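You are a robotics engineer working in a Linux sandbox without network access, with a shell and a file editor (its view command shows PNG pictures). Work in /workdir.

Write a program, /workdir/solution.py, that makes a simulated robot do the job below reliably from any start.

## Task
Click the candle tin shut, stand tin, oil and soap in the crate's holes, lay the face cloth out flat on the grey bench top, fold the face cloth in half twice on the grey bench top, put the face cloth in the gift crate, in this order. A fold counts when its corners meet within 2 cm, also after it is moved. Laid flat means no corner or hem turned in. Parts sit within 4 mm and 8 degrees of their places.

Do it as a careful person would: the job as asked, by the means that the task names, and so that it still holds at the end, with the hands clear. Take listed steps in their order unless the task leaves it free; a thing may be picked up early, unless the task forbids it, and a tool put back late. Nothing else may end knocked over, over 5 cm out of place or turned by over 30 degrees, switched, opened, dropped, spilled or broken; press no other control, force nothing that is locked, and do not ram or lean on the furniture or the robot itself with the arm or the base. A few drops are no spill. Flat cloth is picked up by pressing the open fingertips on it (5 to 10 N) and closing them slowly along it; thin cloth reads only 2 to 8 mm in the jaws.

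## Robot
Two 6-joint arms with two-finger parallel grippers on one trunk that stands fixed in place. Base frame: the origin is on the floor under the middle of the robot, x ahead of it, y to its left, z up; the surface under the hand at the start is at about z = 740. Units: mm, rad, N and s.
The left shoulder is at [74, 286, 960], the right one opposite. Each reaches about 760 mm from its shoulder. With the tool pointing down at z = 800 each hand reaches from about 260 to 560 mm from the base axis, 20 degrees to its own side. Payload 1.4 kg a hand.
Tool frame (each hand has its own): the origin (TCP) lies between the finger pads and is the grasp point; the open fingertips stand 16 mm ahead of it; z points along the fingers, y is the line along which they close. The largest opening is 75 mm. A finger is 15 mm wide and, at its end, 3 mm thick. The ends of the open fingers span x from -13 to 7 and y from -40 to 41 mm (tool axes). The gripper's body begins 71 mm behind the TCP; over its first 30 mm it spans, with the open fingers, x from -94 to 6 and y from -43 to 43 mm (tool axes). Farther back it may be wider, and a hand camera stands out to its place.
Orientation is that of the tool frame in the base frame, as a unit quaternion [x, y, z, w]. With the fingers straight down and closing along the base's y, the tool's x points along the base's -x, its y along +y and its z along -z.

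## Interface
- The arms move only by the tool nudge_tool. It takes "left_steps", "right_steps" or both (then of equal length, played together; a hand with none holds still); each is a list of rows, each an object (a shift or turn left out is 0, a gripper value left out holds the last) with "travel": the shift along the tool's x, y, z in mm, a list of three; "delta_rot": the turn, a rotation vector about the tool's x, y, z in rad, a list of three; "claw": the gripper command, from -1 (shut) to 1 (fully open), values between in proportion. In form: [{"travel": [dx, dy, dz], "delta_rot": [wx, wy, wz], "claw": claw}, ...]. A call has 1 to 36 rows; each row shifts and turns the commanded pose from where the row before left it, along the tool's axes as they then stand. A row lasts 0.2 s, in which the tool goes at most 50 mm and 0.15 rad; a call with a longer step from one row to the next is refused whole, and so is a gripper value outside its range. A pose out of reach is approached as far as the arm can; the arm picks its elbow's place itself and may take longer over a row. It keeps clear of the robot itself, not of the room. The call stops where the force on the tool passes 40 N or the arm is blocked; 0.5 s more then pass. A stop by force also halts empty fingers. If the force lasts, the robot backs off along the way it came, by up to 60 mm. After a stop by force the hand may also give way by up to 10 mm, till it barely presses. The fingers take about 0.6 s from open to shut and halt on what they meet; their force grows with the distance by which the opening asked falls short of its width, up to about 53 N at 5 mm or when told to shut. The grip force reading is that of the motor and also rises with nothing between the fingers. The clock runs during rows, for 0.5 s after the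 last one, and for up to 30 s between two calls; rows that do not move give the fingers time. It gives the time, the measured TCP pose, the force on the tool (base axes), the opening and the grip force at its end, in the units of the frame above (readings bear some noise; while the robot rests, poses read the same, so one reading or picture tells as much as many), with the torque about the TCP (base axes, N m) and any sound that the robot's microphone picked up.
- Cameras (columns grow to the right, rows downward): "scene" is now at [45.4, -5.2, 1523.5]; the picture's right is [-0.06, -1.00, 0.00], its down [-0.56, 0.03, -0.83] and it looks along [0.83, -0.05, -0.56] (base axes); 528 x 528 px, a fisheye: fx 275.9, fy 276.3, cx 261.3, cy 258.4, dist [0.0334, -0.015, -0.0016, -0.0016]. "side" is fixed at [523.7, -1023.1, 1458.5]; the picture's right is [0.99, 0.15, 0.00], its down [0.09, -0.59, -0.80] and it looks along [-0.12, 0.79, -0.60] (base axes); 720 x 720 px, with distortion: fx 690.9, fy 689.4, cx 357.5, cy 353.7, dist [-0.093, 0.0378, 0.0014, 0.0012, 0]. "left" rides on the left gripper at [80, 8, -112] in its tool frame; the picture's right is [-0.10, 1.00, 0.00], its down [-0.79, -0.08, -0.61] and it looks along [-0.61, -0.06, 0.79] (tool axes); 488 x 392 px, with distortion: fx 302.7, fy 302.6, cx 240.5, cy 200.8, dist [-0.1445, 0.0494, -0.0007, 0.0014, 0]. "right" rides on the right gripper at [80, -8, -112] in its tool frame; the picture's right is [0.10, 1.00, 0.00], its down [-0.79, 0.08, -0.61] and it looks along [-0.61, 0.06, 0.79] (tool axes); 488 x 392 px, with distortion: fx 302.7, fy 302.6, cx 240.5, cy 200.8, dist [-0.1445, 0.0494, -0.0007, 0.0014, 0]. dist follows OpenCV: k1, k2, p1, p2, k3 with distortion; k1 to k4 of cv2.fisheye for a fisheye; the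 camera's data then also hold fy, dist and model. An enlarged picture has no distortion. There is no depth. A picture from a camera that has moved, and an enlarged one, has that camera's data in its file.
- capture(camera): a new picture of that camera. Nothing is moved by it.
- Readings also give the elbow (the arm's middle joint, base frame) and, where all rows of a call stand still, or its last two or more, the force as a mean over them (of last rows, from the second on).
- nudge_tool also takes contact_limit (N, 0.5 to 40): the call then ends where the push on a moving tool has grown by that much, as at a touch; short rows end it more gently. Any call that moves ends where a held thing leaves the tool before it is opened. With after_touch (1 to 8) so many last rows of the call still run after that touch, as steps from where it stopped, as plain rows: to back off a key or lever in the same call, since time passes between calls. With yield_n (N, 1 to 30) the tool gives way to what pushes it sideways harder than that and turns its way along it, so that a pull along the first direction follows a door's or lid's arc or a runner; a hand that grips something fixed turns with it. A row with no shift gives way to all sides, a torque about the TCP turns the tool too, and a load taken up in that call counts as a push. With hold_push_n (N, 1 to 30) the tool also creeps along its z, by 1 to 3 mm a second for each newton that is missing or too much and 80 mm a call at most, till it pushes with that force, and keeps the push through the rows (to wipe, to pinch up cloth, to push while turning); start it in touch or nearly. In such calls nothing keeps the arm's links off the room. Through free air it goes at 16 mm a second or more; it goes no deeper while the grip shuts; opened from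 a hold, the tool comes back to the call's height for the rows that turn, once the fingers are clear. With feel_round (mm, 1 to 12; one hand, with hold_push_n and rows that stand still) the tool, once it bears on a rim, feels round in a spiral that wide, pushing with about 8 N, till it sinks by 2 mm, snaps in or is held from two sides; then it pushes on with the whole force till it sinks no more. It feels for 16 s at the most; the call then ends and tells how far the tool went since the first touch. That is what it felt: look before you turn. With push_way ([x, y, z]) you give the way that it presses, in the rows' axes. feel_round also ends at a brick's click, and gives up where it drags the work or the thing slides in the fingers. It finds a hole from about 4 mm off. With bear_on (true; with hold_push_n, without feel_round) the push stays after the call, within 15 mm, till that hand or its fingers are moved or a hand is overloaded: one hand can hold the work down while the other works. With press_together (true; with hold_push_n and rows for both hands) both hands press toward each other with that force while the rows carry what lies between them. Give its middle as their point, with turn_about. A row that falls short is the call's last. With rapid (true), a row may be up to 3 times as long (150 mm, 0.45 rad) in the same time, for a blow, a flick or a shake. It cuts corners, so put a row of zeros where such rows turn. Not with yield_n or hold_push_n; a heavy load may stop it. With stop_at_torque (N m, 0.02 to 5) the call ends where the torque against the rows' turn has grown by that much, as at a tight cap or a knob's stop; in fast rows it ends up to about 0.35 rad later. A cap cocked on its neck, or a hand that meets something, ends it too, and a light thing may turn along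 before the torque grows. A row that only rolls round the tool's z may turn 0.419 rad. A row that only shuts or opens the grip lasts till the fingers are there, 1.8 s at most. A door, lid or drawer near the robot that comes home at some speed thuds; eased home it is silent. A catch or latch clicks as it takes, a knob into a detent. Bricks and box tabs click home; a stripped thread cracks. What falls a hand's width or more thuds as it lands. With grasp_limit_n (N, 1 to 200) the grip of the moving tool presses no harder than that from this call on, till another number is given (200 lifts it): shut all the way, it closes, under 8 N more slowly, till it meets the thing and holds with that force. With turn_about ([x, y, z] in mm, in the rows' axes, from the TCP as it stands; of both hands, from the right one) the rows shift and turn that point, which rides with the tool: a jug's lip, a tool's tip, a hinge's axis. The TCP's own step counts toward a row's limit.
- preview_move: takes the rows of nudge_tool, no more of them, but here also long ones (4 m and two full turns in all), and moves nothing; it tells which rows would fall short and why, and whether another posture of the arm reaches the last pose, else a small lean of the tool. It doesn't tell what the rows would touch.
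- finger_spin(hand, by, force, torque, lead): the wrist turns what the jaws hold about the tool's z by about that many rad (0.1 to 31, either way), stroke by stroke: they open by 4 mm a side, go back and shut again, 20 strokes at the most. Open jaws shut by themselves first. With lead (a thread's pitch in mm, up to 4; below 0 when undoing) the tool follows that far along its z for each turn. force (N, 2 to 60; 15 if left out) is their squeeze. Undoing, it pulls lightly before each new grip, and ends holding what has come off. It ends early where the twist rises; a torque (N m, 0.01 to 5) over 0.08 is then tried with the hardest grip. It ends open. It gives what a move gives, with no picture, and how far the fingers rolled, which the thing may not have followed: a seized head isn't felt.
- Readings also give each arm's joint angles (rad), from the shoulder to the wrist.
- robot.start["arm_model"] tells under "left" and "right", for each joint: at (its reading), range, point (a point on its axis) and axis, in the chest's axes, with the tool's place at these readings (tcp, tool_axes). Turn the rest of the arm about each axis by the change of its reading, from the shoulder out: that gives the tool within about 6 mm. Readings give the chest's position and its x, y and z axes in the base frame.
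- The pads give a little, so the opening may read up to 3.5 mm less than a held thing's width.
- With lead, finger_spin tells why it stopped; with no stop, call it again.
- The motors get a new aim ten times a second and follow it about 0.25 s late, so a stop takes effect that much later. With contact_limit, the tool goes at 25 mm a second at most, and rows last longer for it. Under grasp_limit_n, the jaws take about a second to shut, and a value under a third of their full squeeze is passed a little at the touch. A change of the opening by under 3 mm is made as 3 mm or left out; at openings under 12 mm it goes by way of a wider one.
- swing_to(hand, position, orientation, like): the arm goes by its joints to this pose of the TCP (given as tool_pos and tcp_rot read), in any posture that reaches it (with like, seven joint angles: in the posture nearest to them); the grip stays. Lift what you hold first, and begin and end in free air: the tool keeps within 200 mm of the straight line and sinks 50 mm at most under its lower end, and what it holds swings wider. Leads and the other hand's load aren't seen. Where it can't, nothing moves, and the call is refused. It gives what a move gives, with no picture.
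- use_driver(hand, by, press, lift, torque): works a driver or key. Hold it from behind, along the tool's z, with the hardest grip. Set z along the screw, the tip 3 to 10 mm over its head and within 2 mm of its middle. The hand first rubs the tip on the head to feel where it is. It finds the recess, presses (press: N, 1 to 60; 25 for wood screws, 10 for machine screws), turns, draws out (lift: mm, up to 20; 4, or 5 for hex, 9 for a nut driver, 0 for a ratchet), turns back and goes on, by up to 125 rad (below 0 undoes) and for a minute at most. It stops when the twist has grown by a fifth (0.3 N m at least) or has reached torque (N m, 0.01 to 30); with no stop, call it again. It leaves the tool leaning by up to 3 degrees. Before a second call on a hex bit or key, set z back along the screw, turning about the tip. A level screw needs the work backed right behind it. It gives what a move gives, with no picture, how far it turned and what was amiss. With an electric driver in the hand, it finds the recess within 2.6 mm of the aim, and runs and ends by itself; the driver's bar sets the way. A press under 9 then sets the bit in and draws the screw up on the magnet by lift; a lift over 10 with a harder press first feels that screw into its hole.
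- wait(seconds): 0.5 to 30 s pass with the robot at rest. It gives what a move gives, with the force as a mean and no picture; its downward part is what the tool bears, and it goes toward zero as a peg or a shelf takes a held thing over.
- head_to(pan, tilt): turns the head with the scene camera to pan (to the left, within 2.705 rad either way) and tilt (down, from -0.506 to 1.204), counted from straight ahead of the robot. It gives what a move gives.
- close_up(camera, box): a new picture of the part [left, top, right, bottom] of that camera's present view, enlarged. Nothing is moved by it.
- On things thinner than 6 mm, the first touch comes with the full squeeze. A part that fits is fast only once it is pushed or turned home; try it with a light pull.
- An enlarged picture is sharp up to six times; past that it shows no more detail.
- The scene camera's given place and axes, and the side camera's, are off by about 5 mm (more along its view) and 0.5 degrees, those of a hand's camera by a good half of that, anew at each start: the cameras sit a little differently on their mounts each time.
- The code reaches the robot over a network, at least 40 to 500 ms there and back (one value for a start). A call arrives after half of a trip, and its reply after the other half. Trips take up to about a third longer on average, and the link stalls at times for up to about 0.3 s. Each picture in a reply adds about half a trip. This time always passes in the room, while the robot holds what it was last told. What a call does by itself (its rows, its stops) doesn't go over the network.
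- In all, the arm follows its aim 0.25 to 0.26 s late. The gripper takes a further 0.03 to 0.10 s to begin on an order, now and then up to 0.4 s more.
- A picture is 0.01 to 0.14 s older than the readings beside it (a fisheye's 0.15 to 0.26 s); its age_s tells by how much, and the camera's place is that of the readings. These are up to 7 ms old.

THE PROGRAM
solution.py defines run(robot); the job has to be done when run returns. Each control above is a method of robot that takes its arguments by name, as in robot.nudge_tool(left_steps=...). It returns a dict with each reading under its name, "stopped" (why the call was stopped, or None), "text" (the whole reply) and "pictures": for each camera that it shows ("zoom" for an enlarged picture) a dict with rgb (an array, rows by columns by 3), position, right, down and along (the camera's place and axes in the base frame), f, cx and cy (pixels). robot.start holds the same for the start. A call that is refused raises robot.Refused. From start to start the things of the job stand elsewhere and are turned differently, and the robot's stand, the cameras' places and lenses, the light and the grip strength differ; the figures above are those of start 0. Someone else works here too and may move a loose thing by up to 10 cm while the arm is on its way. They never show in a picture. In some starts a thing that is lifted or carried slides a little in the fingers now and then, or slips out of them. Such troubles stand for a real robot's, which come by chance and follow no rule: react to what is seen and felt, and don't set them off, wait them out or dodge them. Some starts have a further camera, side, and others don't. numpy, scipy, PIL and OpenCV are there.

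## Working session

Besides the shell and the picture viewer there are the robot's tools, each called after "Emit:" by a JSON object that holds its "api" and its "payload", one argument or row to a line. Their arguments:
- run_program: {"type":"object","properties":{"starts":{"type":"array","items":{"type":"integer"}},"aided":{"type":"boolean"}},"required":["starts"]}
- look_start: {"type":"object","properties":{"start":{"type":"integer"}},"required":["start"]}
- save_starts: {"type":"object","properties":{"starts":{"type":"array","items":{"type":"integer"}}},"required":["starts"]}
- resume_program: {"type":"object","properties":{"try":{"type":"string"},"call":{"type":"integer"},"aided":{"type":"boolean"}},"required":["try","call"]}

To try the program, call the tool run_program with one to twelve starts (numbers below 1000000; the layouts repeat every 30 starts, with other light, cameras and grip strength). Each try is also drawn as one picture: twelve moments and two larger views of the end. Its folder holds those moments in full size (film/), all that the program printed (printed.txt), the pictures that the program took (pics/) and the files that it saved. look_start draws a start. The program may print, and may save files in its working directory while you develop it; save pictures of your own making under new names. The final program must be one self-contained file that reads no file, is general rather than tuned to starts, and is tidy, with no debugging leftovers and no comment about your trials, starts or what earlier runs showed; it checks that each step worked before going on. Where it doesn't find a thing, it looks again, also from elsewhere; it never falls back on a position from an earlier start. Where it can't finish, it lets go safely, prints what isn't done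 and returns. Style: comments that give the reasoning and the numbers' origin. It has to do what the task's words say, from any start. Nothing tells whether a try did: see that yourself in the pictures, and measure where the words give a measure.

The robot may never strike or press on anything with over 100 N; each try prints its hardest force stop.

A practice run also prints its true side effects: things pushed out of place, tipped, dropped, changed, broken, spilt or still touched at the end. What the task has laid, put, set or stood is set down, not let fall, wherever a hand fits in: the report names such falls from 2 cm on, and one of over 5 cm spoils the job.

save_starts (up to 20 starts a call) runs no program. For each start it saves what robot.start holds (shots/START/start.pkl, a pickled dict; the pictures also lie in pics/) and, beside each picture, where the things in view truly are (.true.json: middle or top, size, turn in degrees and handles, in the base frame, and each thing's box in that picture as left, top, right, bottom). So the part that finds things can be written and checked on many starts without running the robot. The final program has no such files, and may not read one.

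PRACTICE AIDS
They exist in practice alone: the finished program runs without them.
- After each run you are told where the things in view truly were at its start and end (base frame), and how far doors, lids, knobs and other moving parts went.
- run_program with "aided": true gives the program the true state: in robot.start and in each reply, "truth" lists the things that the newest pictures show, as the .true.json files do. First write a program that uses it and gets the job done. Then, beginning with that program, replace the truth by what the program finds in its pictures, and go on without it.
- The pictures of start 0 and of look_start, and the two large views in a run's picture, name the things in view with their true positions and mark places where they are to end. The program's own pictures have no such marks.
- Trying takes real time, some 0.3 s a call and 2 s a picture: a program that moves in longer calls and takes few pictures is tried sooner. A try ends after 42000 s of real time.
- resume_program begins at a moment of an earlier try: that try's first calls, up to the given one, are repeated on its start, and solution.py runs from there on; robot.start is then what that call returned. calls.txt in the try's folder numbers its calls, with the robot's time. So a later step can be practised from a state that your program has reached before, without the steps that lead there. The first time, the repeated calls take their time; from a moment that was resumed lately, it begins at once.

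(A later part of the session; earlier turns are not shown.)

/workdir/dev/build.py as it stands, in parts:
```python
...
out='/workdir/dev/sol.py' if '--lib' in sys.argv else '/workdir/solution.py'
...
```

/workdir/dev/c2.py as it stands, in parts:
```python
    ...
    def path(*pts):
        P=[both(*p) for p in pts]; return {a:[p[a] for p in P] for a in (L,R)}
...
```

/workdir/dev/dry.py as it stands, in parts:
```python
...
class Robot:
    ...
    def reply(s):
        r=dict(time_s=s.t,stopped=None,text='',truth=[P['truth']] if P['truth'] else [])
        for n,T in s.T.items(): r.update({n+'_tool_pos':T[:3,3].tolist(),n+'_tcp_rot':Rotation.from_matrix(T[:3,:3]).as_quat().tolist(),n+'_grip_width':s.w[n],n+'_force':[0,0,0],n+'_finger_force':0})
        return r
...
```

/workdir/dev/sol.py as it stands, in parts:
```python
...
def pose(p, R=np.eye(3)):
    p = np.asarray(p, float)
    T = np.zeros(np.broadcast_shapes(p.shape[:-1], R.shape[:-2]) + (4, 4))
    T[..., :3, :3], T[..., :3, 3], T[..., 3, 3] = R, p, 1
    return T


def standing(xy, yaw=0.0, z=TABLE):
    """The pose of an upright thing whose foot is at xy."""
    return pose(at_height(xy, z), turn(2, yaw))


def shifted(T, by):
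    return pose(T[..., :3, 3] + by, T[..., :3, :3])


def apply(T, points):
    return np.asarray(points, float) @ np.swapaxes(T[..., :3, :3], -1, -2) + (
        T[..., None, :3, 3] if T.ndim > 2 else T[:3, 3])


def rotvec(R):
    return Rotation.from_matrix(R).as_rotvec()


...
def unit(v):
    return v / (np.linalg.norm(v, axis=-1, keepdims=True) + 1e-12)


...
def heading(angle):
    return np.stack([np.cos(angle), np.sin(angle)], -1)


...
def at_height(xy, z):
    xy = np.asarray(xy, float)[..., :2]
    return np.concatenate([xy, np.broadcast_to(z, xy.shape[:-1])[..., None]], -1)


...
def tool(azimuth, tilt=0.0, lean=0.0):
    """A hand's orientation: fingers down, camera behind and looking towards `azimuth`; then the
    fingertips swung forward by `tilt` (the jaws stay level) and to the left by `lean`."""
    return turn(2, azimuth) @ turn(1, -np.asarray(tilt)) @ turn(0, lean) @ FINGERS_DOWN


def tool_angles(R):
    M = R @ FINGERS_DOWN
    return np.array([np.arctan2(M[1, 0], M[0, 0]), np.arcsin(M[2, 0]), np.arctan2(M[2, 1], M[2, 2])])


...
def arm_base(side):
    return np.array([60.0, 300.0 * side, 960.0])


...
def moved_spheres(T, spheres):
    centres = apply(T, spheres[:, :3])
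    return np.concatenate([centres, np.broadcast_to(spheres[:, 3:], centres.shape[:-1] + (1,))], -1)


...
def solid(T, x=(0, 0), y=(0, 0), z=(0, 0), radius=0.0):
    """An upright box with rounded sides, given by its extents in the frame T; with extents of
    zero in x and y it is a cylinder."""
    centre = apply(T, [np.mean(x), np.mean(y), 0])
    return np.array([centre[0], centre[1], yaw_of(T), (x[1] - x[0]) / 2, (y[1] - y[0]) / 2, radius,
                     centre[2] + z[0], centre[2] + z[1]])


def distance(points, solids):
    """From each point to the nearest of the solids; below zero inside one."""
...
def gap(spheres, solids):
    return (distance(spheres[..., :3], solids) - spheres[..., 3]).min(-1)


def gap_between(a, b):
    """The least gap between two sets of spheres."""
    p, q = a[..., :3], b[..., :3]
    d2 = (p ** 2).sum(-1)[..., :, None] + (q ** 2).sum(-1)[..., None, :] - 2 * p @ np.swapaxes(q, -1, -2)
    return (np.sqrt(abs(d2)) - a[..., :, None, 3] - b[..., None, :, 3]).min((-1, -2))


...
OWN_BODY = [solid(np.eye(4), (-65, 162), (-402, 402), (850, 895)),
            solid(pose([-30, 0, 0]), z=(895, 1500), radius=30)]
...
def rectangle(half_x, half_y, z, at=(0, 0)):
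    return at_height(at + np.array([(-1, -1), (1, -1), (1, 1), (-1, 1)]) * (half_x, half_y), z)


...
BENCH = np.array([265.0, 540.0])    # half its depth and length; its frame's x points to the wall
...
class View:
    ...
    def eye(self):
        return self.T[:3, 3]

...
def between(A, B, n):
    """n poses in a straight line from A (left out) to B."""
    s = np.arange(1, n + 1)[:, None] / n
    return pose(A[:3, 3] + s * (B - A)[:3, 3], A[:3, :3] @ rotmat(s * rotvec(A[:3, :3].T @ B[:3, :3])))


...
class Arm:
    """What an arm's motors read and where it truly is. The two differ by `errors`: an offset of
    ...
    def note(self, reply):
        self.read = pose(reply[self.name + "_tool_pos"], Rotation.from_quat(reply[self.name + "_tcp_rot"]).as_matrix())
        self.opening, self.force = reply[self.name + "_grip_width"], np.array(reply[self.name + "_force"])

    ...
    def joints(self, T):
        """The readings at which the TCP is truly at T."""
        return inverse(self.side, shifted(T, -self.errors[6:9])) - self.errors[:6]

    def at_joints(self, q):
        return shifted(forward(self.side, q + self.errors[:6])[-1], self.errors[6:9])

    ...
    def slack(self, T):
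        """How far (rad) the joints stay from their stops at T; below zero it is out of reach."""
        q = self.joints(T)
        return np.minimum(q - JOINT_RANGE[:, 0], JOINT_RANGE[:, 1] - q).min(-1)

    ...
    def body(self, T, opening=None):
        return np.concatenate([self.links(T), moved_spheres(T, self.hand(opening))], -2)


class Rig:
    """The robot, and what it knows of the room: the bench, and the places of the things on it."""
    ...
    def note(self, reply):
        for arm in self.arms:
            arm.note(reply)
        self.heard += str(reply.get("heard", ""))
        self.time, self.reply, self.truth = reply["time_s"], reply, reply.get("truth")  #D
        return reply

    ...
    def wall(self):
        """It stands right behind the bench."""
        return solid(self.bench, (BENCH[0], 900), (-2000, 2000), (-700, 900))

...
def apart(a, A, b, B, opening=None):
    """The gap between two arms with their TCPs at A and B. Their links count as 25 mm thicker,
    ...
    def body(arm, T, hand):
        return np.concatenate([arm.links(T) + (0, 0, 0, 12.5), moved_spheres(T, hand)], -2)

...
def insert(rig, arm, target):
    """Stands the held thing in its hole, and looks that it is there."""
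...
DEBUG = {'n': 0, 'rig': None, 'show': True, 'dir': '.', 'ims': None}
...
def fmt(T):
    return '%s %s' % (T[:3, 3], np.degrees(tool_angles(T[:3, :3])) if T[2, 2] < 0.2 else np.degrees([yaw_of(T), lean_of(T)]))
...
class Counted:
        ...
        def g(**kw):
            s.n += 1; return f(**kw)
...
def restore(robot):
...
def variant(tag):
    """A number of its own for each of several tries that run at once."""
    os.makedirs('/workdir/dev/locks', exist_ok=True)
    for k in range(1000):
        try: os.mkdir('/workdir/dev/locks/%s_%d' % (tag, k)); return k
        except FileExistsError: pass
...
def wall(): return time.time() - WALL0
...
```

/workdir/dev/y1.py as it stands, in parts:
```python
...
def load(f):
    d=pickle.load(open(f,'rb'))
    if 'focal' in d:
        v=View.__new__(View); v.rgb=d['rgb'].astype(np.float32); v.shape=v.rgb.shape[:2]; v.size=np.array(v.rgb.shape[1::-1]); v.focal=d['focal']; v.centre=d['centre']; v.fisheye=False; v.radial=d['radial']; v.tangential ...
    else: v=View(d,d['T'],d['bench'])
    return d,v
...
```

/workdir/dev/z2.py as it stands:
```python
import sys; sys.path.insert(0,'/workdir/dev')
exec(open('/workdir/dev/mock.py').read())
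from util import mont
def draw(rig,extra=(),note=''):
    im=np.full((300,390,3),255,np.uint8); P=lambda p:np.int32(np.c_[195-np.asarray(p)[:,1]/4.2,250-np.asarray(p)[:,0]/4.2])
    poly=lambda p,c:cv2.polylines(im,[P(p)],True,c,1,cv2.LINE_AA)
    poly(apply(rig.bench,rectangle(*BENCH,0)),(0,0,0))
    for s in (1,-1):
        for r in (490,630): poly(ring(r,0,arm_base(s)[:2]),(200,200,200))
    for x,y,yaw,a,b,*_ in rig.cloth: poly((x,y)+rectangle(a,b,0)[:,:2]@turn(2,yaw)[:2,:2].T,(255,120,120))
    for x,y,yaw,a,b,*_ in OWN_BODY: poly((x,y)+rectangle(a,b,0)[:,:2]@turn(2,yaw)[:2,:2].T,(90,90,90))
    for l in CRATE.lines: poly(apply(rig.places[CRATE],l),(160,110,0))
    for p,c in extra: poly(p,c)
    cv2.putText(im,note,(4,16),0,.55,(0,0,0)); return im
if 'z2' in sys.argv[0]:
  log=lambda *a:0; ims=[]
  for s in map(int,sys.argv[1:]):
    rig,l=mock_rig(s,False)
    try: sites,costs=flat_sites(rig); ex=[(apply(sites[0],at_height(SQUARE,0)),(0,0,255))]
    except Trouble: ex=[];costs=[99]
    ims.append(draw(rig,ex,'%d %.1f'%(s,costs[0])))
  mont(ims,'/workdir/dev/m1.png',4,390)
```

View /workdir/runs/035_start31/film/11_328s.png

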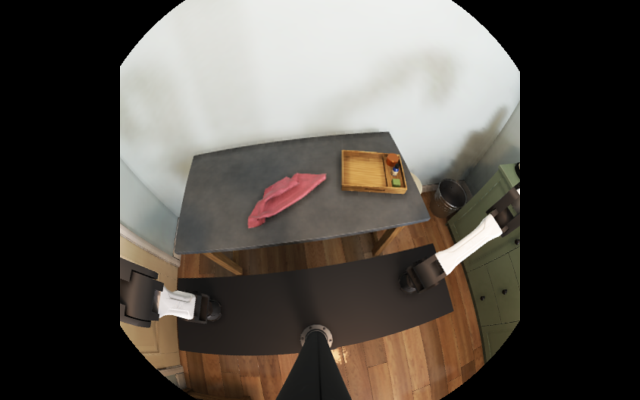

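```bash
cd /workdir && grep -n "stop:" -B9 -A4 runs/035_start38/log.txt | cut -c1-300 | head -60; sed -n 1,60p src/40_survey.py | grep -n "swing_to" -B8 -A8; grep -n "swing_to" -B6 -A8 src/40_survey.py | head -50
```

```text
227-1017.0   T f1 down [36.5, 36.5] [[-246, 151, 3], [-248, -149, 3], [43, -148, 5], [43, 147, 5]] [[-232, 136, 10], [-234, -131, 12]]
228-1025.8 pinch 0 36.00 left [291.5 311.  759. ] [90.7 -0.8 -0.4] off [ 1.3 -3.2  3. ] w 4.60 [0.2 0.7 9.3]
229-1025.8 pinch 0 36.00 right [294.1  46.7 761.6] [91.3 14.5 -0.3] off [0.3 2.7 4.6] w 4.90 [ 0.2 -0.7 10.2]
230-1025.8   T f1 pinched [4.6, 4.9] [[-228, 146, 1], [-237, -144, 1], [22, -151, 5], [18, 146, 5]] [[-231, 132, 3], [-234, -128, 6]]
231-1029.8   T f1 hung [4.6, 4.6] [[-120, 138, 71], [-127, -148, 60], [-1, -147, 5], [-4, 149, 5]] [[-121, 123, 72], [-122, -140, 75]]
232-1029.8 aim [13.8  2.3 20.1  2.3]
233-1032.5   T f1 laid [4.6, 4.6] [[-48, 141, 18], [-53, -145, 14], [2, -147, 5], [-4, 149, 5]] [[-50, 126, 18], [-44, -138, 21]]
234-1036.1 look down left 0.03
235-1036.1 look down right 4.93
236:1037.7    stop: stopped in row 3 (left hand): the arm was blocked; the commanded pose is now the measured  [] 109.21115777272357
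237-1037.7   T f1 after [35.7, 36.0] [[-1, 141, 14], [-1, -152, 16], [0, -148, 4], [-4, 149, 4]] RES L [4, -8, 10] R [-1, -4, 12]
238-1037.7 trouble an arm was stopped on its way
239-1045.3 crate [ 603.3 -179.6  740. ] [136.1   0. ] 0.86 moved [ 0.1 -0. ]
240-1045.3 room 2.55 1.21
--
254-1131.8 carry [('left', [90.0, 0.0]), ('right', [90.0, 14.0])] [296.5 182.2 740. ] [1.8 0. ] -> [465.4 179.8 740. ] [2.2 0. ] 0.10 rows 17
255-1131.8   T f1 before [36.2, 35.7] [[-243, 149, 3], [-244, -151, 3], [47, -148, 3], [46, 147, 3]] [[-418, 325, 244], [-453, -678, 246]]
256-1139.1   T f1 down [36.2, 35.7] [[-243, 149, 3], [-244, -151, 3], [47, -148, 3], [46, 147, 3]] [[-227, 134, 9], [-230, -132, 11]]
257-1147.1 pinch 0 36.00 left [294.1 313.1 758.7] [92.1 -0.7 -0.3] off [ 2.  -3.2  2.8] w 4.60 [-0.8  0.9  9.5]
258-1147.1 pinch 0 36.00 right [300.6  48.2 761.6] [92.3 14.8 -0.3] off [-0.1  3.8  4.7] w 4.10 [-0.2 -0.2  8.4]
259-1147.1   T f1 pinched [4.6, 4.1] [[-223, 145, 1], [-232, -146, 1], [24, -154, 3], [26, 144, 3]] [[-226, 131, 3], [-230, -130, 6]]
260-1151.0   T f1 hung [4.6, 3.8] [[-121, 137, 73], [-127, -148, 60], [-1, -149, 3], [-5, 149, 3]] [[-123, 124, 74], [-121, -141, 76]]
261-1151.0 aim [13.7  1.8 19.6  1.8]
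262-1153.9   T f1 laid [4.6, 3.8] [[-45, 138, 17], [-57, -151, 12], [1, -148, 3], [-5, 148, 3]] [[-47, 126, 18], [-49, -143, 20]]
263:1157.3    stop: stopped in row 13 (left hand): the arm was blocked; the commanded pose is now the measured [] 99.7713729686146
264-1157.3 look down left 0.03
265-1157.3 look down right 28.68
266-1162.8 pairs [[-7, 13], [4, 4]]
267-1162.8   T f1 after [35.7, 36.0] [[3, 134, 13], [-4, -153, 13], [-3, -150, 3], [-4, 148, 3]] RES L [6, -14, 10] R [-1, -3, 10]
158-        raise Trouble("the hands' sights of the crate do not agree")
159-
160-
161-def survey(rig):
162-    for arm in rig.arms:
163-        T = arm.rest
164:        rig.note(rig.robot.swing_to(hand=arm.name, position=T[:3, 3].tolist(),
165-                                    orientation=Rotation.from_matrix(T[:3, :3]).as_quat().tolist(),
166-                                    like=np.insert(arm.joints(T), 2, 0.0).tolist()))
167-    rig.note(rig.robot.head_to(pan=HEAD_PAN, tilt=HEAD_TILT))
168-    for _ in range(3):
169-        with rig.attempt():
170-            rig.note(rig.robot.wait(seconds=0.5))       # the fisheye's picture is up to 0.26 s old
171-            rig.bench = find_bench(rig.overview())
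172-            calibrate(rig)
```

```bash
cd /workdir && cat dev/dry.py dev/f5.py dev/f4.py dev/mock.py; cat dev/build.py
```

```text
# dry run of solution.py with a kinematic robot: dry.py RUN_DIR CLOTH_PKL_INDEX ; pictures are stubs
import sys,os,glob,pickle,numpy as np
os.makedirs('/tmp/dry',exist_ok=True); os.chdir('/tmp/dry'); open('log.txt','w')
G={'__name__':'x'}; exec(open('/workdir/solution.py').read(),G); globals().update(G)
run_dir='/workdir/runs/'+sys.argv[1]; PS=[pickle.load(open(sorted(glob.glob(run_dir+'/dbg/*cloth.pkl'))[int(k)],'rb')) for k in sys.argv[2].split(',')]; P=PS[0]; DEBUG['dry']=1
S0=pickle.load(open('/workdir/shots/0/start.pkl','rb'))
for a in STATE['arms']: a['lens']=a.get('lens') or S0['pictures'][a['name']]
class Refused(Exception): pass
class Robot:
    Refused=Refused
    def __init__(s):
        s.T={a['name']:a['read'].copy() for a in STATE['arms']}; s.w={n:75. for n in s.T}; s.t=STATE['time']; s.start=s.reply()
    def reply(s):
        r=dict(time_s=s.t,stopped=None,text='',truth=[P['truth']] if P['truth'] else [])
        for n,T in s.T.items(): r.update({n+'_tool_pos':T[:3,3].tolist(),n+'_tcp_rot':Rotation.from_matrix(T[:3,:3]).as_quat().tolist(),n+'_grip_width':s.w[n],n+'_force':[0,0,0],n+'_finger_force':0})
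        return r
    def wait(s,seconds): s.t+=seconds; return s.reply()
    def nudge_tool(s,**kw):
        L=[len(kw[n+'_steps']) for n in s.T if n+'_steps' in kw]; assert len(set(L))==1 and 1<=L[0]<=36,L
        for n in s.T:
            for r in kw.get(n+'_steps',[]):
                d,w=np.array(r.get('travel',(0,0,0)),float),np.array(r.get('delta_rot',(0,0,0)),float)
                assert norm(d)<=50 and norm(w)<=.15,('row',d,w); s.T[n]=s.T[n]@pose(d,rotmat(w))
                if 'claw' in r: assert -1<=r['claw']<=1; s.w[n]=max((r['claw']+1)*37.5,8)
                q=inverse(1 if n=='left' else -1,s.T[n]); sl=np.minimum(q-JOINT_RANGE[:,0],JOINT_RANGE[:,1]-q).min()
                if sl<-.02: print('  out of reach',n,s.T[n][:3,3],round(sl,2))
        s.t+=L[0]*.2+.9; return s.reply()
view=View(dict(rgb=P['rgb'],f=P['f'],cx=P['cx'],cy=P['cy']),P['T'],P['bench'])
G['Rig'].hand_close_view=lambda s,a,p,h:view; G['Rig'].overview=lambda s:view; G['Rig'].close_view=lambda s,p,h:view; G['Rig'].hand_view=lambda s,a,box=None:view; G['side_shot']=lambda *a:0
look0=look_at_cloth
def look(*a,**k):
    global P,view
    P=PS.pop(0) if PS else P; view=View(dict(rgb=P['rgb'],f=P['f'],cx=P['cx'],cy=P['cy']),P['T'],P['bench']); return look0(*a,**k)
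G['look_at_cloth']=look
G['run'](Robot()); print(open('log.txt').read())
import sys; sys.path.insert(0,'/workdir/dev')
exec(open('/workdir/dev/f4.py').read())
from util import mont
import re
exec(open('/workdir/dev/z2.py').read().split("from util import mont")[1].split("if 'z2'")[0])
look_round=lambda *a:0; log=lambda *a:0; ims=[]
def heap(rig,l):
    c=l['cloth']; C=np.array(c['own_corners'])[:,:2]; P=np.vstack([C,ring(85,0,c['centre'][:2])[:,:2]])
    o=Outline.__new__(Outline); o.rim=along_loop(cv2.convexHull(P.astype(np.float32))[:,0].astype(float)[::1],2.)[0]; o.centre=o.rim.mean(0); return o.solids()
def clear_cloth(rig): out.append('CLEAR'); rig.cloth=[]
for s in eval(sys.argv[1]):
    rig,l=mock_rig(s,True); t=time.time(); out=[]; ex=[(apply(l[CRATE],CRATE.lines[0]),(200,200,120))]
    try:
        if len(rig.places)<5: rig,l=mock_rig(s,False)
        else: rigid(rig); out=[o for o in out if 'SLIDE' in o]+['max tilt %d'%max(int(re.search(r' [lr](\d+)/',o)[1]) for o in out if 'SLIDE' not in o)]
        rig.cloth=heap(rig,l); c=room_costs(rig,rig.places[CRATE][None])[0]; out.append('room %.1f'%c)
        make_room(rig); sites,costs=flat_sites(rig); m=apply(sites[0],(135,0,0))[:2]; yaw=wrap(yaw_of(sites[0])+.3,QUARTER)-.3; ex.append((apply(sites[0],HEMS),(0,0,255)))
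        out.append('flat %s %.0f %.1f'%(ints(m),np.degrees(yaw),costs[0])); F=standing(m,yaw); cs=apply(F,at_height([(-148,148),(-148,-148),(148,-148),(148,148)],0))[:,:2]
        a,b,c,d=cs; ahead=F[:2,0]; room = min((apply(inv(rig.bench), at_height([a + d, b + c], 0) / 2)[:, 0].min() + BENCH[0] - 30) / (ahead @ rig.bench[:2, 0]), (c + d)[0] / 2 - 75 - 450)
        carry,drag=next(((cy,dr) for dr in list(np.arange(min(room,130),25,-25))+[0] for cy in [plan_first_fold(rig,cs,dr,-8.5)] if cy),(None,0))
        tl=lambda cy:' '.join('%s%.0f/%.0f'%(a.name[0],*np.degrees(tool_angles(h.R))[:2]) for a,h in cy.holds.items())+' %.2f'%cy.cost
        out.append('f1 drag %.0f %s'%(drag,tl(carry))); cs=np.array([c,c,d-9*F[:2,1],d])-(drag+11)*ahead
        P=apply(F,at_height([(-148,148),(-148,-148),(148,-148),(148,148)],0))[:,:2]; K=[Corner(P[k],unit(P[k-3]-P[k]),unit(P[k-1]-P[k]),QUARTER,2,0) for k in range(4)]; o=type('o',(),dict(area=CLOTH**2))
        out.append('hem '+' '.join('%.1f'%c.cost if c else '-' for k in range(4) for c in [plan_hem_lay(rig,o,K[k],K[k-3],sites,costs)])+' turn '+' '.join('%.1f'%c.cost if c else '-' for k in range(4) for c in [plan_turn_over(rig,K[k],K[k-3],sites,costs)]))
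        carry,stack=plan_second_fold(rig,cs); out.append('f2 '+tl(carry)); cloth=rig.cloth; rig.cloth=[]
        carry=plan_stow(rig,stack,bay_sites(rig)); out.append('st '+(tl(carry) if carry else 'NONE')); rig.cloth=cloth
        if carry: ex.append((apply(carry.site,rectangle(75,75,0,(26,-8))),(0,160,0))); ex.append((apply(carry.start,rectangle(75,75,0,(20,-8))),(0,160,0)))
    except Trouble as e: out.append('TROUBLE %s'%e)
    print(s,' | '.join(out),'%.0f s'%(time.time()-t),flush=True); ims.append(draw(rig,ex,str(s)))
mont(ims,'/workdir/dev/m1.png',5,310)
exec(open('/workdir/dev/mock.py').read())
import sys
def carry_to(rig,thing,plan,deliver):
    tilt=np.degrees(tool_angles(plan.give[:3,:3])[1]); arm=plan.arm; n=''
    if deliver is not set_down:
        arm.held,arm.grip,arm.opening=thing,inv(plan.give),2*thing.radius; del rig.places[thing]
        ways=entries(rig,arm,plan.target,10 if thing is LID else 17); n='w%d'%(len(ways) if norm((ways[0][0]-ways[0][1])[:3,3])>1 else 0); arm.held=None; arm.opening=75.
    out.append('%s%s %s%.0f/%.1f %s'%('move '*(deliver is set_down),thing.name,arm.name[0],tilt,plan.cost,n))
    if deliver is put_lid_on: rig.lid_on=rig.tin_shut=True; rig.places[TIN]=rig.places.pop(OPEN_TIN)
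    else: rig.places[thing]=plan.target
def slide_crate(rig,goals,costs):
    drag=plan_drag(rig,goals,costs)
    if drag is None: raise NoWay('slide')
    if drag.blocking: return move_thing(rig, drag.blocking[0], rig.places[drag.blocking[0]][:3, 3], swept(drag.path))
    seated=[t for t in (TIN,OIL,SOAP) if is_seated(rig,t)]; c=rig.places[CRATE]; rig.crate_home=c if rig.crate_home is None else rig.crate_home
    out.append('SLIDE %s %s %.0f'%(drag.arm.name[0],ints((drag.path[-1]-c)[:2,3]),np.degrees(wrap(yaw_of(drag.path[-1])-yaw_of(c)))))
    rig.places[CRATE]=drag.path[-1]; rig.places.update({t:seat_of(rig,t) for t in seated})
def rigid(rig):
    for _ in range(12):
        todo=[t for t in (TIN,OIL,SOAP) if not is_seated(rig,t)]
        if not todo: break
        cover_tin(rig) if not rig.lid_on else stand_in_hole(rig,todo[0])
if sys.argv[0].endswith('f4.py'):
  for s in eval(sys.argv[1]):
    rig,l=mock_rig(s,True); t=time.time(); out=[]
    if len(rig.places)<5: print(s,'missing',[k.name for k in rig.places]); continue
    try: rigid(rig)
    except Trouble as e: out.append('TROUBLE %s'%e)
    print(s,' | '.join(out),'%.0f s'%(time.time()-t),flush=True)
__name__='x'
exec(open('/workdir/dev/layouts.py').read())
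def mock_rig(s,items=False):
    S=pickle.load(open(f'/workdir/shots/{s}/start.pkl','rb'))
    class R: start=S
    rig=Rig(R); DEBUG['rig']=None; l=layout(s); rig.bench=l['bench']
    rig.places={k:v for k,v in l.items() if isinstance(k,Thing) and (items or k is CRATE)}
    if not items:
        for th in (TIN,OIL,SOAP): rig.places[th]=l[CRATE]@pose([*HOLES[th.name],5])
    for a in rig.arms: a.read=a.rest
    return rig,l
import sys,glob,re
final='--final' in sys.argv
src=''.join(open(f).read() for f in sorted(glob.glob('/workdir/src/*.py')))
if final:
    src=''.join(l for l in src.splitlines(True) if not l.rstrip().endswith('#D'))
else:
    src+='\n'+open('/workdir/dev/debug.py').read()
    for f in sys.argv[1:]:
        if f.endswith('.pkl'): src+='\nSTATE=pickle.loads(%r)\n'%open(f,'rb').read()
        elif not f.startswith('--'): src+='\n'+open(f).read()
if not final and '\ndef run(' in src:
    src+='''
_run = run
def run(robot):
    try: _run(Counted(robot))
    except Timeout: log("TIMEOUT")
    except Exception:
        log(traceback.format_exc()); print('CRASH', ' | '.join(l.strip() for l in traceback.format_exc().splitlines()[-7:] if '~~' not in l and '^^' not in l))
'''
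out='/workdir/dev/sol.py' if '--lib' in sys.argv else '/workdir/solution.py'
open(out,'w').write(src.rstrip()+'\n'); compile(src,out,'exec'); print(out,len(src.splitlines()),'lines')
```

```bash
cd /workdir && cat > /tmp/a.py <<'EOF'
import sys,pickle; sys.path.insert(0,'/workdir/dev')
import sol
from sol import *
S=pickle.load(open('/workdir/runs/035_start38/state_flat0.pkl','rb')); sol.STATE=S
class R: start={}
rig=restore(R); DEBUG['rig']=None
print(fmt(rig.bench), apply(rig.bench,rectangle(*BENCH,0)))
L,Rr=rig.arms
for z in (18,50,100):
  for x in (470,490,510):
    T=pose([x,312+z/4,740+16+z],tool(np.pi/2)); T2=pose([x,40-z/4,740+16+z],tool(np.pi/2,.25))
    b=L.body(T,36); g=distance(b[:,:3],[rig.wall()])-b[:,3]
    print(z,x,'wall',g.min().round(),g.argmin(),'slack',L.slack(T).round(2),L.joints(T).round(2),'apart',apart(L,T,Rr,T2,36).round(), 'own',gap(b[4:],OWN_BODY).round(),'self',gap_between(b[:3],b[12:]).round())
EOF
python3 /tmp/a.py; sed -n '/10[23][0-9]\.[0-9] s/p' runs/035_start38/calls.txt; ls runs/035_start38/film
```

```text
[459.8 158.1 740. ] [45.  0.] [[ 654.6 -411.   740. ]
 [1029.1  -36.1  740. ]
 [ 265.   727.2  740. ]
 [-109.5  352.2  740. ]]
18 470 wall 14.0 11 slack 0.58 [-0.1  0.8  1.6  0.8  1.6  1.5] apart 69.0 own 259.0 self 236.0
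18 490 wall 0.0 11 slack 0.57 [-0.1  0.8  1.5  0.9  1.6  1.5] apart 69.0 own 264.0 self 240.0
18 510 wall -13.0 11 slack 0.56 [-0.1  0.9  1.3  0.9  1.6  1.5] apart 69.0 own 266.0 self 244.0
50 470 wall 8.0 11 slack 0.59 [-0.2  0.7  1.5  0.9  1.6  1.5] apart 85.0 own 263.0 self 232.0
50 490 wall -6.0 11 slack 0.57 [-0.2  0.8  1.4  1.   1.6  1.5] apart 85.0 own 273.0 self 236.0
50 510 wall -20.0 11 slack 0.51 [-0.1  0.9  1.3  1.   1.6  1.5] apart 85.0 own 272.0 self 240.0
100 470 wall -2.0 11 slack 0.47 [-0.2  0.7  1.4  1.1  1.6  1.4] apart 110.0 own 266.0 self 227.0
100 490 wall -16.0 11 slack 0.41 [-0.2  0.7  1.3  1.1  1.6  1.4] apart 110.0 own 285.0 self 231.0
100 510 wall -30.0 11 slack 0.34 [-0.2  0.8  1.2  1.2  1.6  1.4] apart 110.0 own 281.0 self 235.0
395 1025.8 s nudge_tool
396 1027.6 s nudge_tool
397 1029.8 s nudge_tool
398 1030.0 s capture
399 1030.5 s capture
400 1032.5 s nudge_tool
401 1036.1 s nudge_tool
402 1037.7 s nudge_tool
00_0s.png
01_84s.png
02_163s.png
03_329s.png
04_462s.png
05_637s.png
06_750s.png
07_919s.png
08_1007s.png
09_1129s.png
10_1211s.png
11_1295s.png
```

```bash
cd /workdir && cat > dev/p1.py <<'EOF'
def run(robot):
    rig=Rig(robot)
    for arm in rig.arms:
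        T=arm.rest
        rig.note(rig.robot.swing_to(hand=arm.name, position=T[:3, 3].tolist(), orientation=Rotation.from_matrix(T[:3, :3]).as_quat().tolist(), like=np.insert(arm.joints(T), 2, 0.0).tolist()))
    k=variant('p1'); rng=np.random.default_rng(k); arm=rig.arms[k%2]; rig.bench=standing((3000,0)); out=[]
    print({a:b for a,b in rig.reply.items() if 'joint' in a},arm.joints(arm.T))
    n=0
    while n<260 and wall()<420:
        way=rng.uniform(-1.3,1.9)*arm.side; r=rng.uniform(110,330)
        T=pose(at_height(arm_base(arm.side)[:2]+r*heading(way),rng.uniform(750,900)),tool(way+rng.uniform(-2,2),rng.uniform(-.1,.5),rng.normal(0,.1)))
        if arm.slack(T)<.08: continue
        b=arm.body(T,36); g=gap(b[4:],OWN_BODY); s=gap_between(b[:3],b[12:])
        if not 0<min(g,s)<75: continue
        q=arm.joints(T); mid=pose(at_height(arm_base(arm.side)[:2]+380*heading(way),T[2,3]+40),T[:3,:3])
        if arm.slack(mid)<.05: continue
        qs=np.linspace(arm.joints(arm.T),arm.joints(mid),10); track=np.concatenate([arm.at_joints(qs),between(mid,T,16)])
        if arm.slack(track).min()<.03: continue
        moves=inv(track[:-1])@track[1:]
        rows=[{"travel": m[:3, 3].tolist(), "delta_rot": rotvec(m[:3, :3]).tolist()} for m in moves]
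        try: r=robot.preview_move(**{arm.name+'_steps':rows})
        except Exception as e: r={'text':'EXC %s'%e}
        out.append((arm.side,track[1:],r['text'])); n+=1
    pickle.dump(out,open('prev.pkl','wb')); print(n,wall())
EOF
python3 dev/build.py dev/p1.py
```

```text
/workdir/solution.py 2841 lines
```

Emit:
{"api": "run_program", "payload": {
  "starts": [0,3]
}}

```text
start 0: the program ran to its end; ended at 118 s after 262 calls; force stops 0; side effects: none; picture: runs/036_start0/film.png
truly, at the start (base frame, mm): gift crate middle [620.0, -352.0, 760.0], turned 7.0 degrees; copper candle tin middle [496.0, -80.0, 765.0], turned -51.0 degrees; bath oil bottle middle [429.0, -222.0, 778.0], turned 119.0 degrees; soap cube middle [397.0, -542.0, 757.0], turned -177.0 degrees; copper tin lid middle [398.0, -325.0, 746.0], turned -107.0 degrees; face cloth middle [575.0, 29.0, 762.0], its own corners [[608.0, 85.0, 743.0], [513.0, 42.0, 743.0], [528.0, -123.0, 743.0], [637.0, 88.0, 743.0]], 32% lying open; grey bench top top [573.0, -50.0, 740.0], turned -90.0 degrees; gift crate top [583.0, -357.0, 745.0], turned 7.0 degrees
truly, at the end (base frame, mm): gift crate middle [620.0, -352.0, 760.0], turned 7.0 degrees; copper candle tin middle [496.0, -80.0, 765.0], turned -51.0 degrees; bath oil bottle middle [429.0, -222.0, 778.0], turned 119.0 degrees; soap cube middle [397.0, -542.0, 757.0], turned -177.0 degrees; copper tin lid middle [398.0, -325.0, 746.0], turned -107.0 degrees; face cloth middle [575.0, 29.0, 762.0], its own corners [[608.0, 85.0, 743.0], [513.0, 42.0, 743.0], [528.0, -123.0, 743.0], [637.0, 88.0, 743.0]], 32% lying open; grey bench top top [573.0, -50.0, 740.0], turned -90.0 degrees; gift crate top [583.0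, -357.0, 745.0], turned 7.0 degrees
{'left_joint angles': [-1.4, -0.19, 0.0, 1.906, 1.326, 1.578, 0.003], 'right_joint angles': [-1.401, -0.194, 0.0, 1.908, 1.321, 1.574, 0.005]} [-1.4 -0.2  1.9  1.3  1.6  0. ]
260 280.3621871471405

start 3: the program ran to its end; ended at 65 s after 262 calls; force stops 0; side effects: none; picture: runs/036_start3/film.png
truly, at the start (base frame, mm): gift crate middle [523.0, -332.0, 760.0], turned 133.0 degrees; copper candle tin middle [259.0, -358.0, 765.0], turned -14.0 degrees; bath oil bottle middle [231.0, -285.0, 778.0], turned 8.0 degrees; soap cube middle [276.0, -484.0, 757.0], turned -59.0 degrees; copper tin lid middle [298.0, -268.0, 746.0], turned -83.0 degrees; face cloth middle [462.0, 2.0, 765.0], its own corners [[470.0, 77.0, 743.0], [416.0, -7.0, 743.0], [492.0, -147.0, 743.0], [484.0, 78.0, 743.0]], 28% lying open; gift crate top [549.0, -360.0, 745.0], turned 133.0 degrees
truly, at the end (base frame, mm): gift crate middle [523.0, -332.0, 760.0], turned 133.0 degrees; copper candle tin middle [259.0, -358.0, 765.0], turned -14.0 degrees; bath oil bottle middle [231.0, -285.0, 778.0], turned 8.0 degrees; soap cube middle [276.0, -484.0, 757.0], turned -59.0 degrees; copper tin lid middle [298.0, -268.0, 746.0], turned -83.0 degrees; face cloth middle [462.0, 2.0, 765.0], its own corners [[470.0, 77.0, 743.0], [416.0, -7.0, 743.0], [492.0, -147.0, 743.0], [484.0, 78.0, 743.0]], 28% lying open; gift crate top [549.0, -360.0, 745.0], turned 133.0 degrees
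{'left_joint angles': [-1.398, -0.194, 0.0, 1.909, 1.326, 1.574, 0.003], 'right_joint angles': [-1.401, -0.195, 0.0, 1.909, 1.326, 1.574, 0.003]} [-1.4 -0.2  1.9  1.3  1.6  0. ]
260 180.93413496017456
```

```bash
cd /workdir && cat > /tmp/a.py <<'EOF'
import sys,pickle,re,collections; sys.path.insert(0,'/workdir/dev')
from sol import *
D=pickle.load(open('/workdir/runs/036_start0/prev.pkl','rb'))+pickle.load(open('/workdir/runs/036_start3/prev.pkl','rb'))
c=collections.Counter(re.sub(r'[-\d.]+','#',t)[:330] for _,_,t in D)
for k,v in c.most_common(8): print(v,k,'\n')
print([t for _,_,t in D if 'row' in t and len(t)>200][:2])
EOF
python3 /tmp/a.py
```

```text
426 every row is in reach 

21 left hand would fall short: row # (row #: the arm would meet the robot's body; short by # mm and # rad; no clear posture reaches the last pose from here; it does with the tool turned by [#, #, #] rad about the base axes) 

14 right hand would fall short: row # (row #: the arm would meet the robot's body; short by # mm and # rad; no clear posture reaches the last pose from here; it does with the tool turned by [#, #, #] rad about the base axes) 

12 right hand would fall short: row #, # (row #: the arm would meet the robot's body; short by # mm and # rad; no clear posture reaches the last pose from here; it does with the tool turned by [#, #, #] rad about the base axes) 

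8 left hand would fall short: row #, # (row #: the arm would meet the robot's body; short by # mm and # rad; no clear posture reaches the last pose from here; it does with the tool turned by [#, #, #] rad about the base axes) 

8 left hand would fall short: row #, # (row #: the arm would meet the robot's body; short by # mm and # rad; no clear posture reaches the last pose from here) 

7 right hand would fall short: row #, # (row #: the arm would meet the robot's body; short by # mm and # rad; no clear posture reaches the last pose from here) 

6 left hand would fall short: row #, #, # (row #: the arm would meet the robot's body; short by # mm and # rad; no clear posture reaches the last pose from here; it does with the tool turned by [#, #, #] rad about the base axes) 

["left hand would fall short: row 24, 25 (row 24: the arm would meet the robot's body; short by 10.0 mm and 0.0 rad; no clear posture reaches the last pose from here; it does with the tool turned by [-0.262, -0.052, 0.0] rad about the base axes)", "left hand would fall short: row 24, 25 (row 24: the arm would meet the robot's body; short by 6.0 mm and 0.0 rad; no clear posture reaches the last pose from here; it does with the tool turned by [0.052, 0.262, -0.035] rad about the base axes)"]
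```

```bash
cd /workdir && cat > /tmp/a.py <<'EOF'
import sys,pickle,re,collections; sys.path.insert(0,'/workdir/dev')
from sol import *
D=pickle.load(open('/workdir/runs/036_start0/prev.pkl','rb'))+pickle.load(open('/workdir/runs/036_start3/prev.pkl','rb'))
class A:
    def __init__(s,side): s.side=side; s.errors=np.zeros(15); s.held=None; s.opening=75.
    joints=Arm.joints; slack=Arm.slack; links=Arm.links; body=Arm.body; hand=Arm.hand
good=[];bad=[]
for side,track,t in D:
    a=A(side); m=re.search(r'\(row (\d+): ([^;]*); short by ([\d.]+) mm',t)
    T=track[-1] if not m else track[int(m[1])-1]
    if m:
        k=int(m[1])-1; d=unit((track[k]-track[k-1])[:3,3]); T=shifted(T,-d*float(m[3]))
    b=a.body(T,75.); g=distance(b[4:,:3],OWN_BODY)-b[4:,3]; s=gap_between(b[:3],b[12:]); i=g.argmin()+4
    row=(side,g.min(),s,i,b[i,0],b[i,1]*side,b[i,2],*T[:3,3]*(1,side,1),*np.degrees(tool_angles(T[:3,:3]))*(side,1,side))
    (bad if m else good).append(row if not m else row+(m[2][-20:],))
np.set_printoptions(precision=0)
for r in sorted(bad,key=lambda r:-r[1])[:45]: print(np.array(r[:-1]),r[-1])
G=np.array(good); print(len(good),len(bad),np.percentile(G[:,1],[0,2,5,10,25,50]),np.percentile([r[1] for r in bad],[0,10,25,50,75,90,100]))
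EOF
python3 /tmp/a.py
```

```text
[ -1.  50.  46.  98. 116. 365. 964. 102. 489. 889.  99.  24.   1.] eet the robot's body
[ -1.  47.   8.  22. 212. 324. 900. 220. 284. 899.   7.   4.  -1.] eet the robot's body
[ -1.  45.  43.  48. 178. 451. 908. 220. 427. 880.  52.  19.  -5.] eet the robot's body
[  1.  44.  50.  98.  55. 389. 958.  73. 515. 888.  95.  25. -10.] eet the robot's body
[ -1.  42. 137.  64. 134. 454. 833. 143. 503. 776. 144.  27.   5.] eet the robot's body
[  1.  41.  32.  41. 204. 419. 907. 218. 378. 885.  10.  16.   2.] eet the robot's body
[  1.  40.  49.  98. 119. 358. 954. 243. 355. 879.   1.  23.   1.] eet the robot's body
[  1.  40.  21.  40.  75. 448. 895.  33. 452. 872.  86.   3.  -2.] eet the robot's body
[  1.  39. 156.  98.  43. 456. 829.  82. 578. 759.  71.  26.   6.] eet the robot's body
[ -1.  38. 128.  65. 107. 453. 850.  84. 497. 793.  27.   6.  -0.] eet the robot's body
[  1.  37.  19.  49. -26. 447. 899.  24. 451. 872.  98.  -1.  -7.] eet the robot's body
[ -1.  36.  40.  41. 145. 444. 854. 105. 458. 830.  68.  -5.  -4.] eet the robot's body
[  1.  36. 151.  98.  60. 457. 853. -15. 559. 781. 129.  25.   1.] eet the robot's body
[ -1.  36. 124.  82. 195. 437. 838. 257. 431. 760. 125.  12. -12.] eet the robot's body
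[ -1.  36. 162.  98. -35. 454. 834.  20. 566. 760.  71.  24.  -3.] eet the robot's body
[  1.  36. 158.  98.  45. 455. 837.  70. 581. 770.  86.  27.  -4.] eet the robot's body
[  1.  35. 132.  65. 121. 450. 865. 112. 496. 806. 164.  26.   8.] eet the robot's body
[ -1.  35.  50.  98. 129. 249. 949. 239. 264. 857.  18.  14.  -5.] eet the robot's body
[  -1.   35.  139.   72.  -29.  449.  844.    6.  514.  761. -159.   21.    1.] eet the robot's body
[  1.  35.  44.  56. 206. 400. 905. 181. 439. 857.  40.  12.  -3.] eet the robot's body
[ -1.  34. 109.  67.  74. 448. 844.  60. 503. 788.   1.  14.   6.] eet the robot's body
[ -1.  34. 124.  73. 168. 447. 840.  93. 513. 793.  -8.  -3.   5.] eet the robot's body
[  1.  34. 117.  64. 108. 448. 869.  81. 487. 809.  33.   4.  -3.] eet the robot's body
[ -1.  34. 148.  73. 160. 448. 847.  96. 516. 787. -22.  -3. -11.] eet the robot's body
[  1.  34.  38.  98.  59. 385. 948.  79. 467. 829.  94.  -2.  -9.] eet the robot's body
[  1.  33. 139.  98. 214. 365. 872. 194. 470. 775. 103.  12.   2.] eet the robot's body
[   1.   33.  121.   73.  -11.  447.  863.   35.  498.  776. -176.   25.    2.] eet the robot's body
[ -1.  32.  54.  98. 125. 249. 946. 247. 292. 881.  23.  28.   0.] eet the robot's body
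[ -1.  32.  48.  98. 139. 267. 946. 242. 229. 852. -28.  14.  10.] eet the robot's body
[ -1.  32. 110.  56.  93. 443. 906. 104. 477. 850. 153.  10.  15.] eet the robot's body
[ -1.  31.  60.  56.  45. 443. 901.  82. 462. 850. 121.   1.   8.] eet the robot's body
[ -1.  31. 118.  71. 158. 446. 873. 119. 496. 799.  -1.  20.  -0.] eet the robot's body
[ -1.  31.  51.  98. 139. 263. 945. 251. 248. 853.  -8.  15.   5.] eet the robot's body
[  1.  31.  49.  98. 121. 362. 945. 187. 447. 848.  55.  13.   1.] eet the robot's body
[ -1.  29. 115.  98. -36. 437. 929.  46. 474. 815.  40.   1.  -8.] eet the robot's body
[ -1.  29.  46.  98. 141. 278. 943. 238. 257. 837. -13.   7.   5.] eet the robot's body
[  1.  29.  56.  98. 120. 364. 943. 237. 404. 868.  29.  23.  -7.] eet the robot's body
[ -1.  27. 121.  98. 208. 404. 877. 119. 493. 806. 132.  25.   7.] eet the robot's body
[ -1.  27.  54.  98.  25. 369. 941.  92. 480. 877.  61.  28.   1.] eet the robot's body
[ -1.  27. 119.  48. 156. 436. 900. 197. 455. 865. 119.  -2.   2.] eet the robot's body
[ -1.  26.  34.  57.  92. 437. 906.  44. 454. 864.  68.   3.   3.] eet the robot's body
[ -1.  26. 145.  98. 144. 447. 863.  77. 520. 757. 139.   7.  -1.] eet the robot's body
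[  1.  25.  39.  49. 195. 408. 899. 202. 361. 867.   1.  16.  -1.] eet the robot's body
[ -1.  25. 134.  98. 206. 399. 866. 161. 481. 755. 127.   4.  -2.] eet the robot's body
[  1.  24. 117.  57.   7. 436. 903.   5. 480. 854. 167.  18.   7.] eet the robot's body
426 94 [-16.  -8.  -0.   5.  18.  34.] [-11.   0.   8.  24.  34.  38.  50.]
```

```bash
cd /workdir && cat >> /tmp/a.py <<'EOF'
print('-----')
def bodies(kind):
    out=[]
    for side,track,t in D:
        a=A(side); m=re.search(r'\(row (\d+): ([^;]*); short by ([\d.]+) mm',t)
        if bool(m)!=kind: continue
        T=track[-1] if not m else track[int(m[1])-1]
        if m:
            k=int(m[1])-1; d=unit((track[k]-track[k-1])[:3,3]); T=shifted(T,-d*float(m[3]))
        out.append(a.body(T,75.)[4:])
    return np.array(out)
Gd,Bd=bodies(False),bodies(True)
for px,py,pz,fr,fz in [(30,36,30,70,1000),(36,42,30,70,1000),(25,42,25,75,1000),(20,42,20,80,1000),(36,42,36,60,990),(30,44,30,80,1000),(30,44,30,85,1000)]:
    K=[solid(np.eye(4),(-65,162+px-30),(-402-py+30,402+py-30),(850-pz,895+pz),30)]+[solid(pose(arm_base(s)*(1,1,0)),z=(850,fz),radius=fr) for s in (1,-1)]
    g,b=gap(Gd,K),gap(Bd,K); print(px,py,pz,fr,fz,'good lost',(g<1.5).mean().round(2),'bad missed',(b>1.5).sum(),np.sort(b)[-6:])
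b=distance(Bd[...,:3],OWN_BODY)-Bd[...,3]; i=b.argmin(1); P=Bd[np.arange(len(i)),i]
front=(P[:,0]>170)&(abs(P[:,1])<400); print('front',np.sort(b.min(1)[front]))
b=distance(Gd[...,:3],OWN_BODY)-Gd[...,3]; i=b.argmin(1); P=Gd[np.arange(len(i)),i]
front=(P[:,0]>170)&(abs(P[:,1])<400); print('front good',np.sort(b.min(1)[front])[:50]); side=(P[:,0]<160)&(abs(P[:,1])>410); print('side good',np.sort(b.min(1)[side])[:30])
EOF
python3 /tmp/a.py | sed -n '/-----/,$p'; grep -n OWN_BODY src/*.py | cut -c1-170
```

```text
-----
30 36 30 70 1000 good lost 0.57 bad missed 3 [-1. -0. -0.  2.  2.  3.]
36 42 30 70 1000 good lost 0.63 bad missed 0 [-3. -3. -2. -1. -1. -0.]
25 42 25 75 1000 good lost 0.53 bad missed 0 [-5. -5. -4. -3. -3. -3.]
20 42 20 80 1000 good lost 0.46 bad missed 1 [-4. -3. -2. -2. -1.  3.]
36 42 36 60 990 good lost 0.64 bad missed 4 [-2. -1.  4.  4.  7.  8.]
30 44 30 80 1000 good lost 0.62 bad missed 0 [-8. -8. -8. -6. -6. -5.]
30 44 30 85 1000 good lost 0.62 bad missed 0 [-8. -8. -8. -6. -6. -5.]
front [-4. -3. -3. -2. -0.  2.  5.  6.  6.  8.  8.  8.  8. 14. 15. 15. 21. 24. 25. 33. 47.]
front good [-3.  1.  1.  1.  1.  2.  2.  2.  3.  4.  4.  5.  5.  5.  6.  6.  6.  6.  6.  7.  7.  7.  7.  8.  8.  8.  9.  9.  9.  9.  9. 11. 12. 12. 12. 12. 12. 13. 13. 14. 15. 15. 15. 16. 16. 17. 17.
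 17. 17. 18.]
side good [ 0.  1.  4.  6.  8.  9.  9. 10. 14. 15. 15. 16. 17. 17. 22. 24. 24. 25. 26. 27. 28. 28. 29. 30. 31. 31. 32. 33. 35. 35.]
src/10_geometry.py:252:OWN_BODY = [solid(np.eye(4), (-65, 162), (-402, 402), (850, 895)),
src/30_robot.py:171:        gaps = [gap(body, solids), gap(body[..., 4:, :], OWN_BODY), gap_between(body[..., :3, :], body[..., 12:, :]),
src/40_survey.py:23:    return fit_edges(view, BENCH_TOP, T, LEVEL, OWN_BODY, window=3).T
src/45_finding.py:96:    if view.hidden(corners[::5], OWN_BODY + rig.things(but=[thing, CRATE])).mean() > 0.3:
src/45_finding.py:144:        behind = distance(sight, OWN_BODY + rig.things() + rig.cloth).min(0) < 30
src/50_placing.py:44:                       gap(moved_spheres(backed(T, 50, 12), hand), OWN_BODY) - 15,
src/50_placing.py:75:    best = [k for k in np.argsort(costs) if room[k] > 22 and distance(spots[k] + 120 * UP, OWN_BODY) > 90][:60:6]
src/50_placing.py:227:        room = min(gap(hand, rig.things(but=[OPEN_TIN]) + rig.furniture()).min(), gap(hand, OWN_BODY).min() - 12, 6)
src/52_crate.py:81:    return crates[(distance(apply(crates, rim), OWN_BODY).min(-1) > 45) & (overhang(rig, crates) < 30)]
src/60_cloth_moves.py:79:        sites = sites[((distance(spots + 120 * UP, OWN_BODY) > plate)
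src/65_laying.py:27:            cost[np.minimum(gap(body, [rig.wall()]), gap(body[..., 4:, :], OWN_BODY)) < 9] = np.inf
```

```bash
cd /workdir && cat > /tmp/b.py <<'EOF'
import sys,pickle,re,collections; sys.path.insert(0,'/workdir/dev')
from sol import *
from scipy.optimize import minimize
np.set_printoptions(precision=0)
D=pickle.load(open('/workdir/runs/036_start0/prev.pkl','rb'))+pickle.load(open('/workdir/runs/036_start3/prev.pkl','rb'))
G=[];B=[]
M=np.diag([1,-1,1,1.])
for side,track,t in D:
    m=re.search(r'\(row (\d+): ([^;]*); short by ([\d.]+) mm',t)
    f=(lambda T:T) if side>0 else (lambda T:M@T@M)
    if m:
        k=int(m[1])-1; d=unit((track[k]-track[k-1])[:3,3]); B.append(f(shifted(track[k],-d*float(m[3])))); G.append(f(track[k-1]))
    else: G.append(f(track[-1]))
G,B=np.array(G),np.array(B)
def model(p):
    S=p[:16].reshape(4,4); y=p[16]; K=[solid(np.eye(4),(-65,162),(-y,y),(850,895)),solid(pose([60,300,0]),z=(850,p[17]),radius=p[18])]
    return gap(moved_spheres(G,S),K),gap(moved_spheres(B,S),K)
def f(p):
    g,b=model(p); return (np.minimum(g,0)**2).sum()+4*(np.maximum(b,0)**2).sum()+.3*(np.minimum(b,0)**2).sum()
p=np.r_[-44,0,-100,70, 80,8,-115,50, -44,0,-50,70, 0,0,0,30, 420,960,40.]
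for it in range(3): p=minimize(f,p,method='Powell',options=dict(maxfev=6000)).x
g,b=model(p); print(p,f(p),(g<0).mean(),np.sort(g)[:10],np.sort(b)[[0,5,20,45,70,-5,-3,-2,-1]])
EOF
timeout 500 python3 /tmp/b.py
```

```text
[ -77.  -27. -102.   40.   90.   12. -149.    7.  -37.    2.  -77.   70.  -13.   -2.   -8.   13.  434. 1034.   66.] 7070.61428228787 0.14423076923076922 [-18. -17. -15. -14. -14. -13. -12. -11. -10. -10.] [-22. -12.  -7.  -2.   1.   7.   8.   8.  10.]
```

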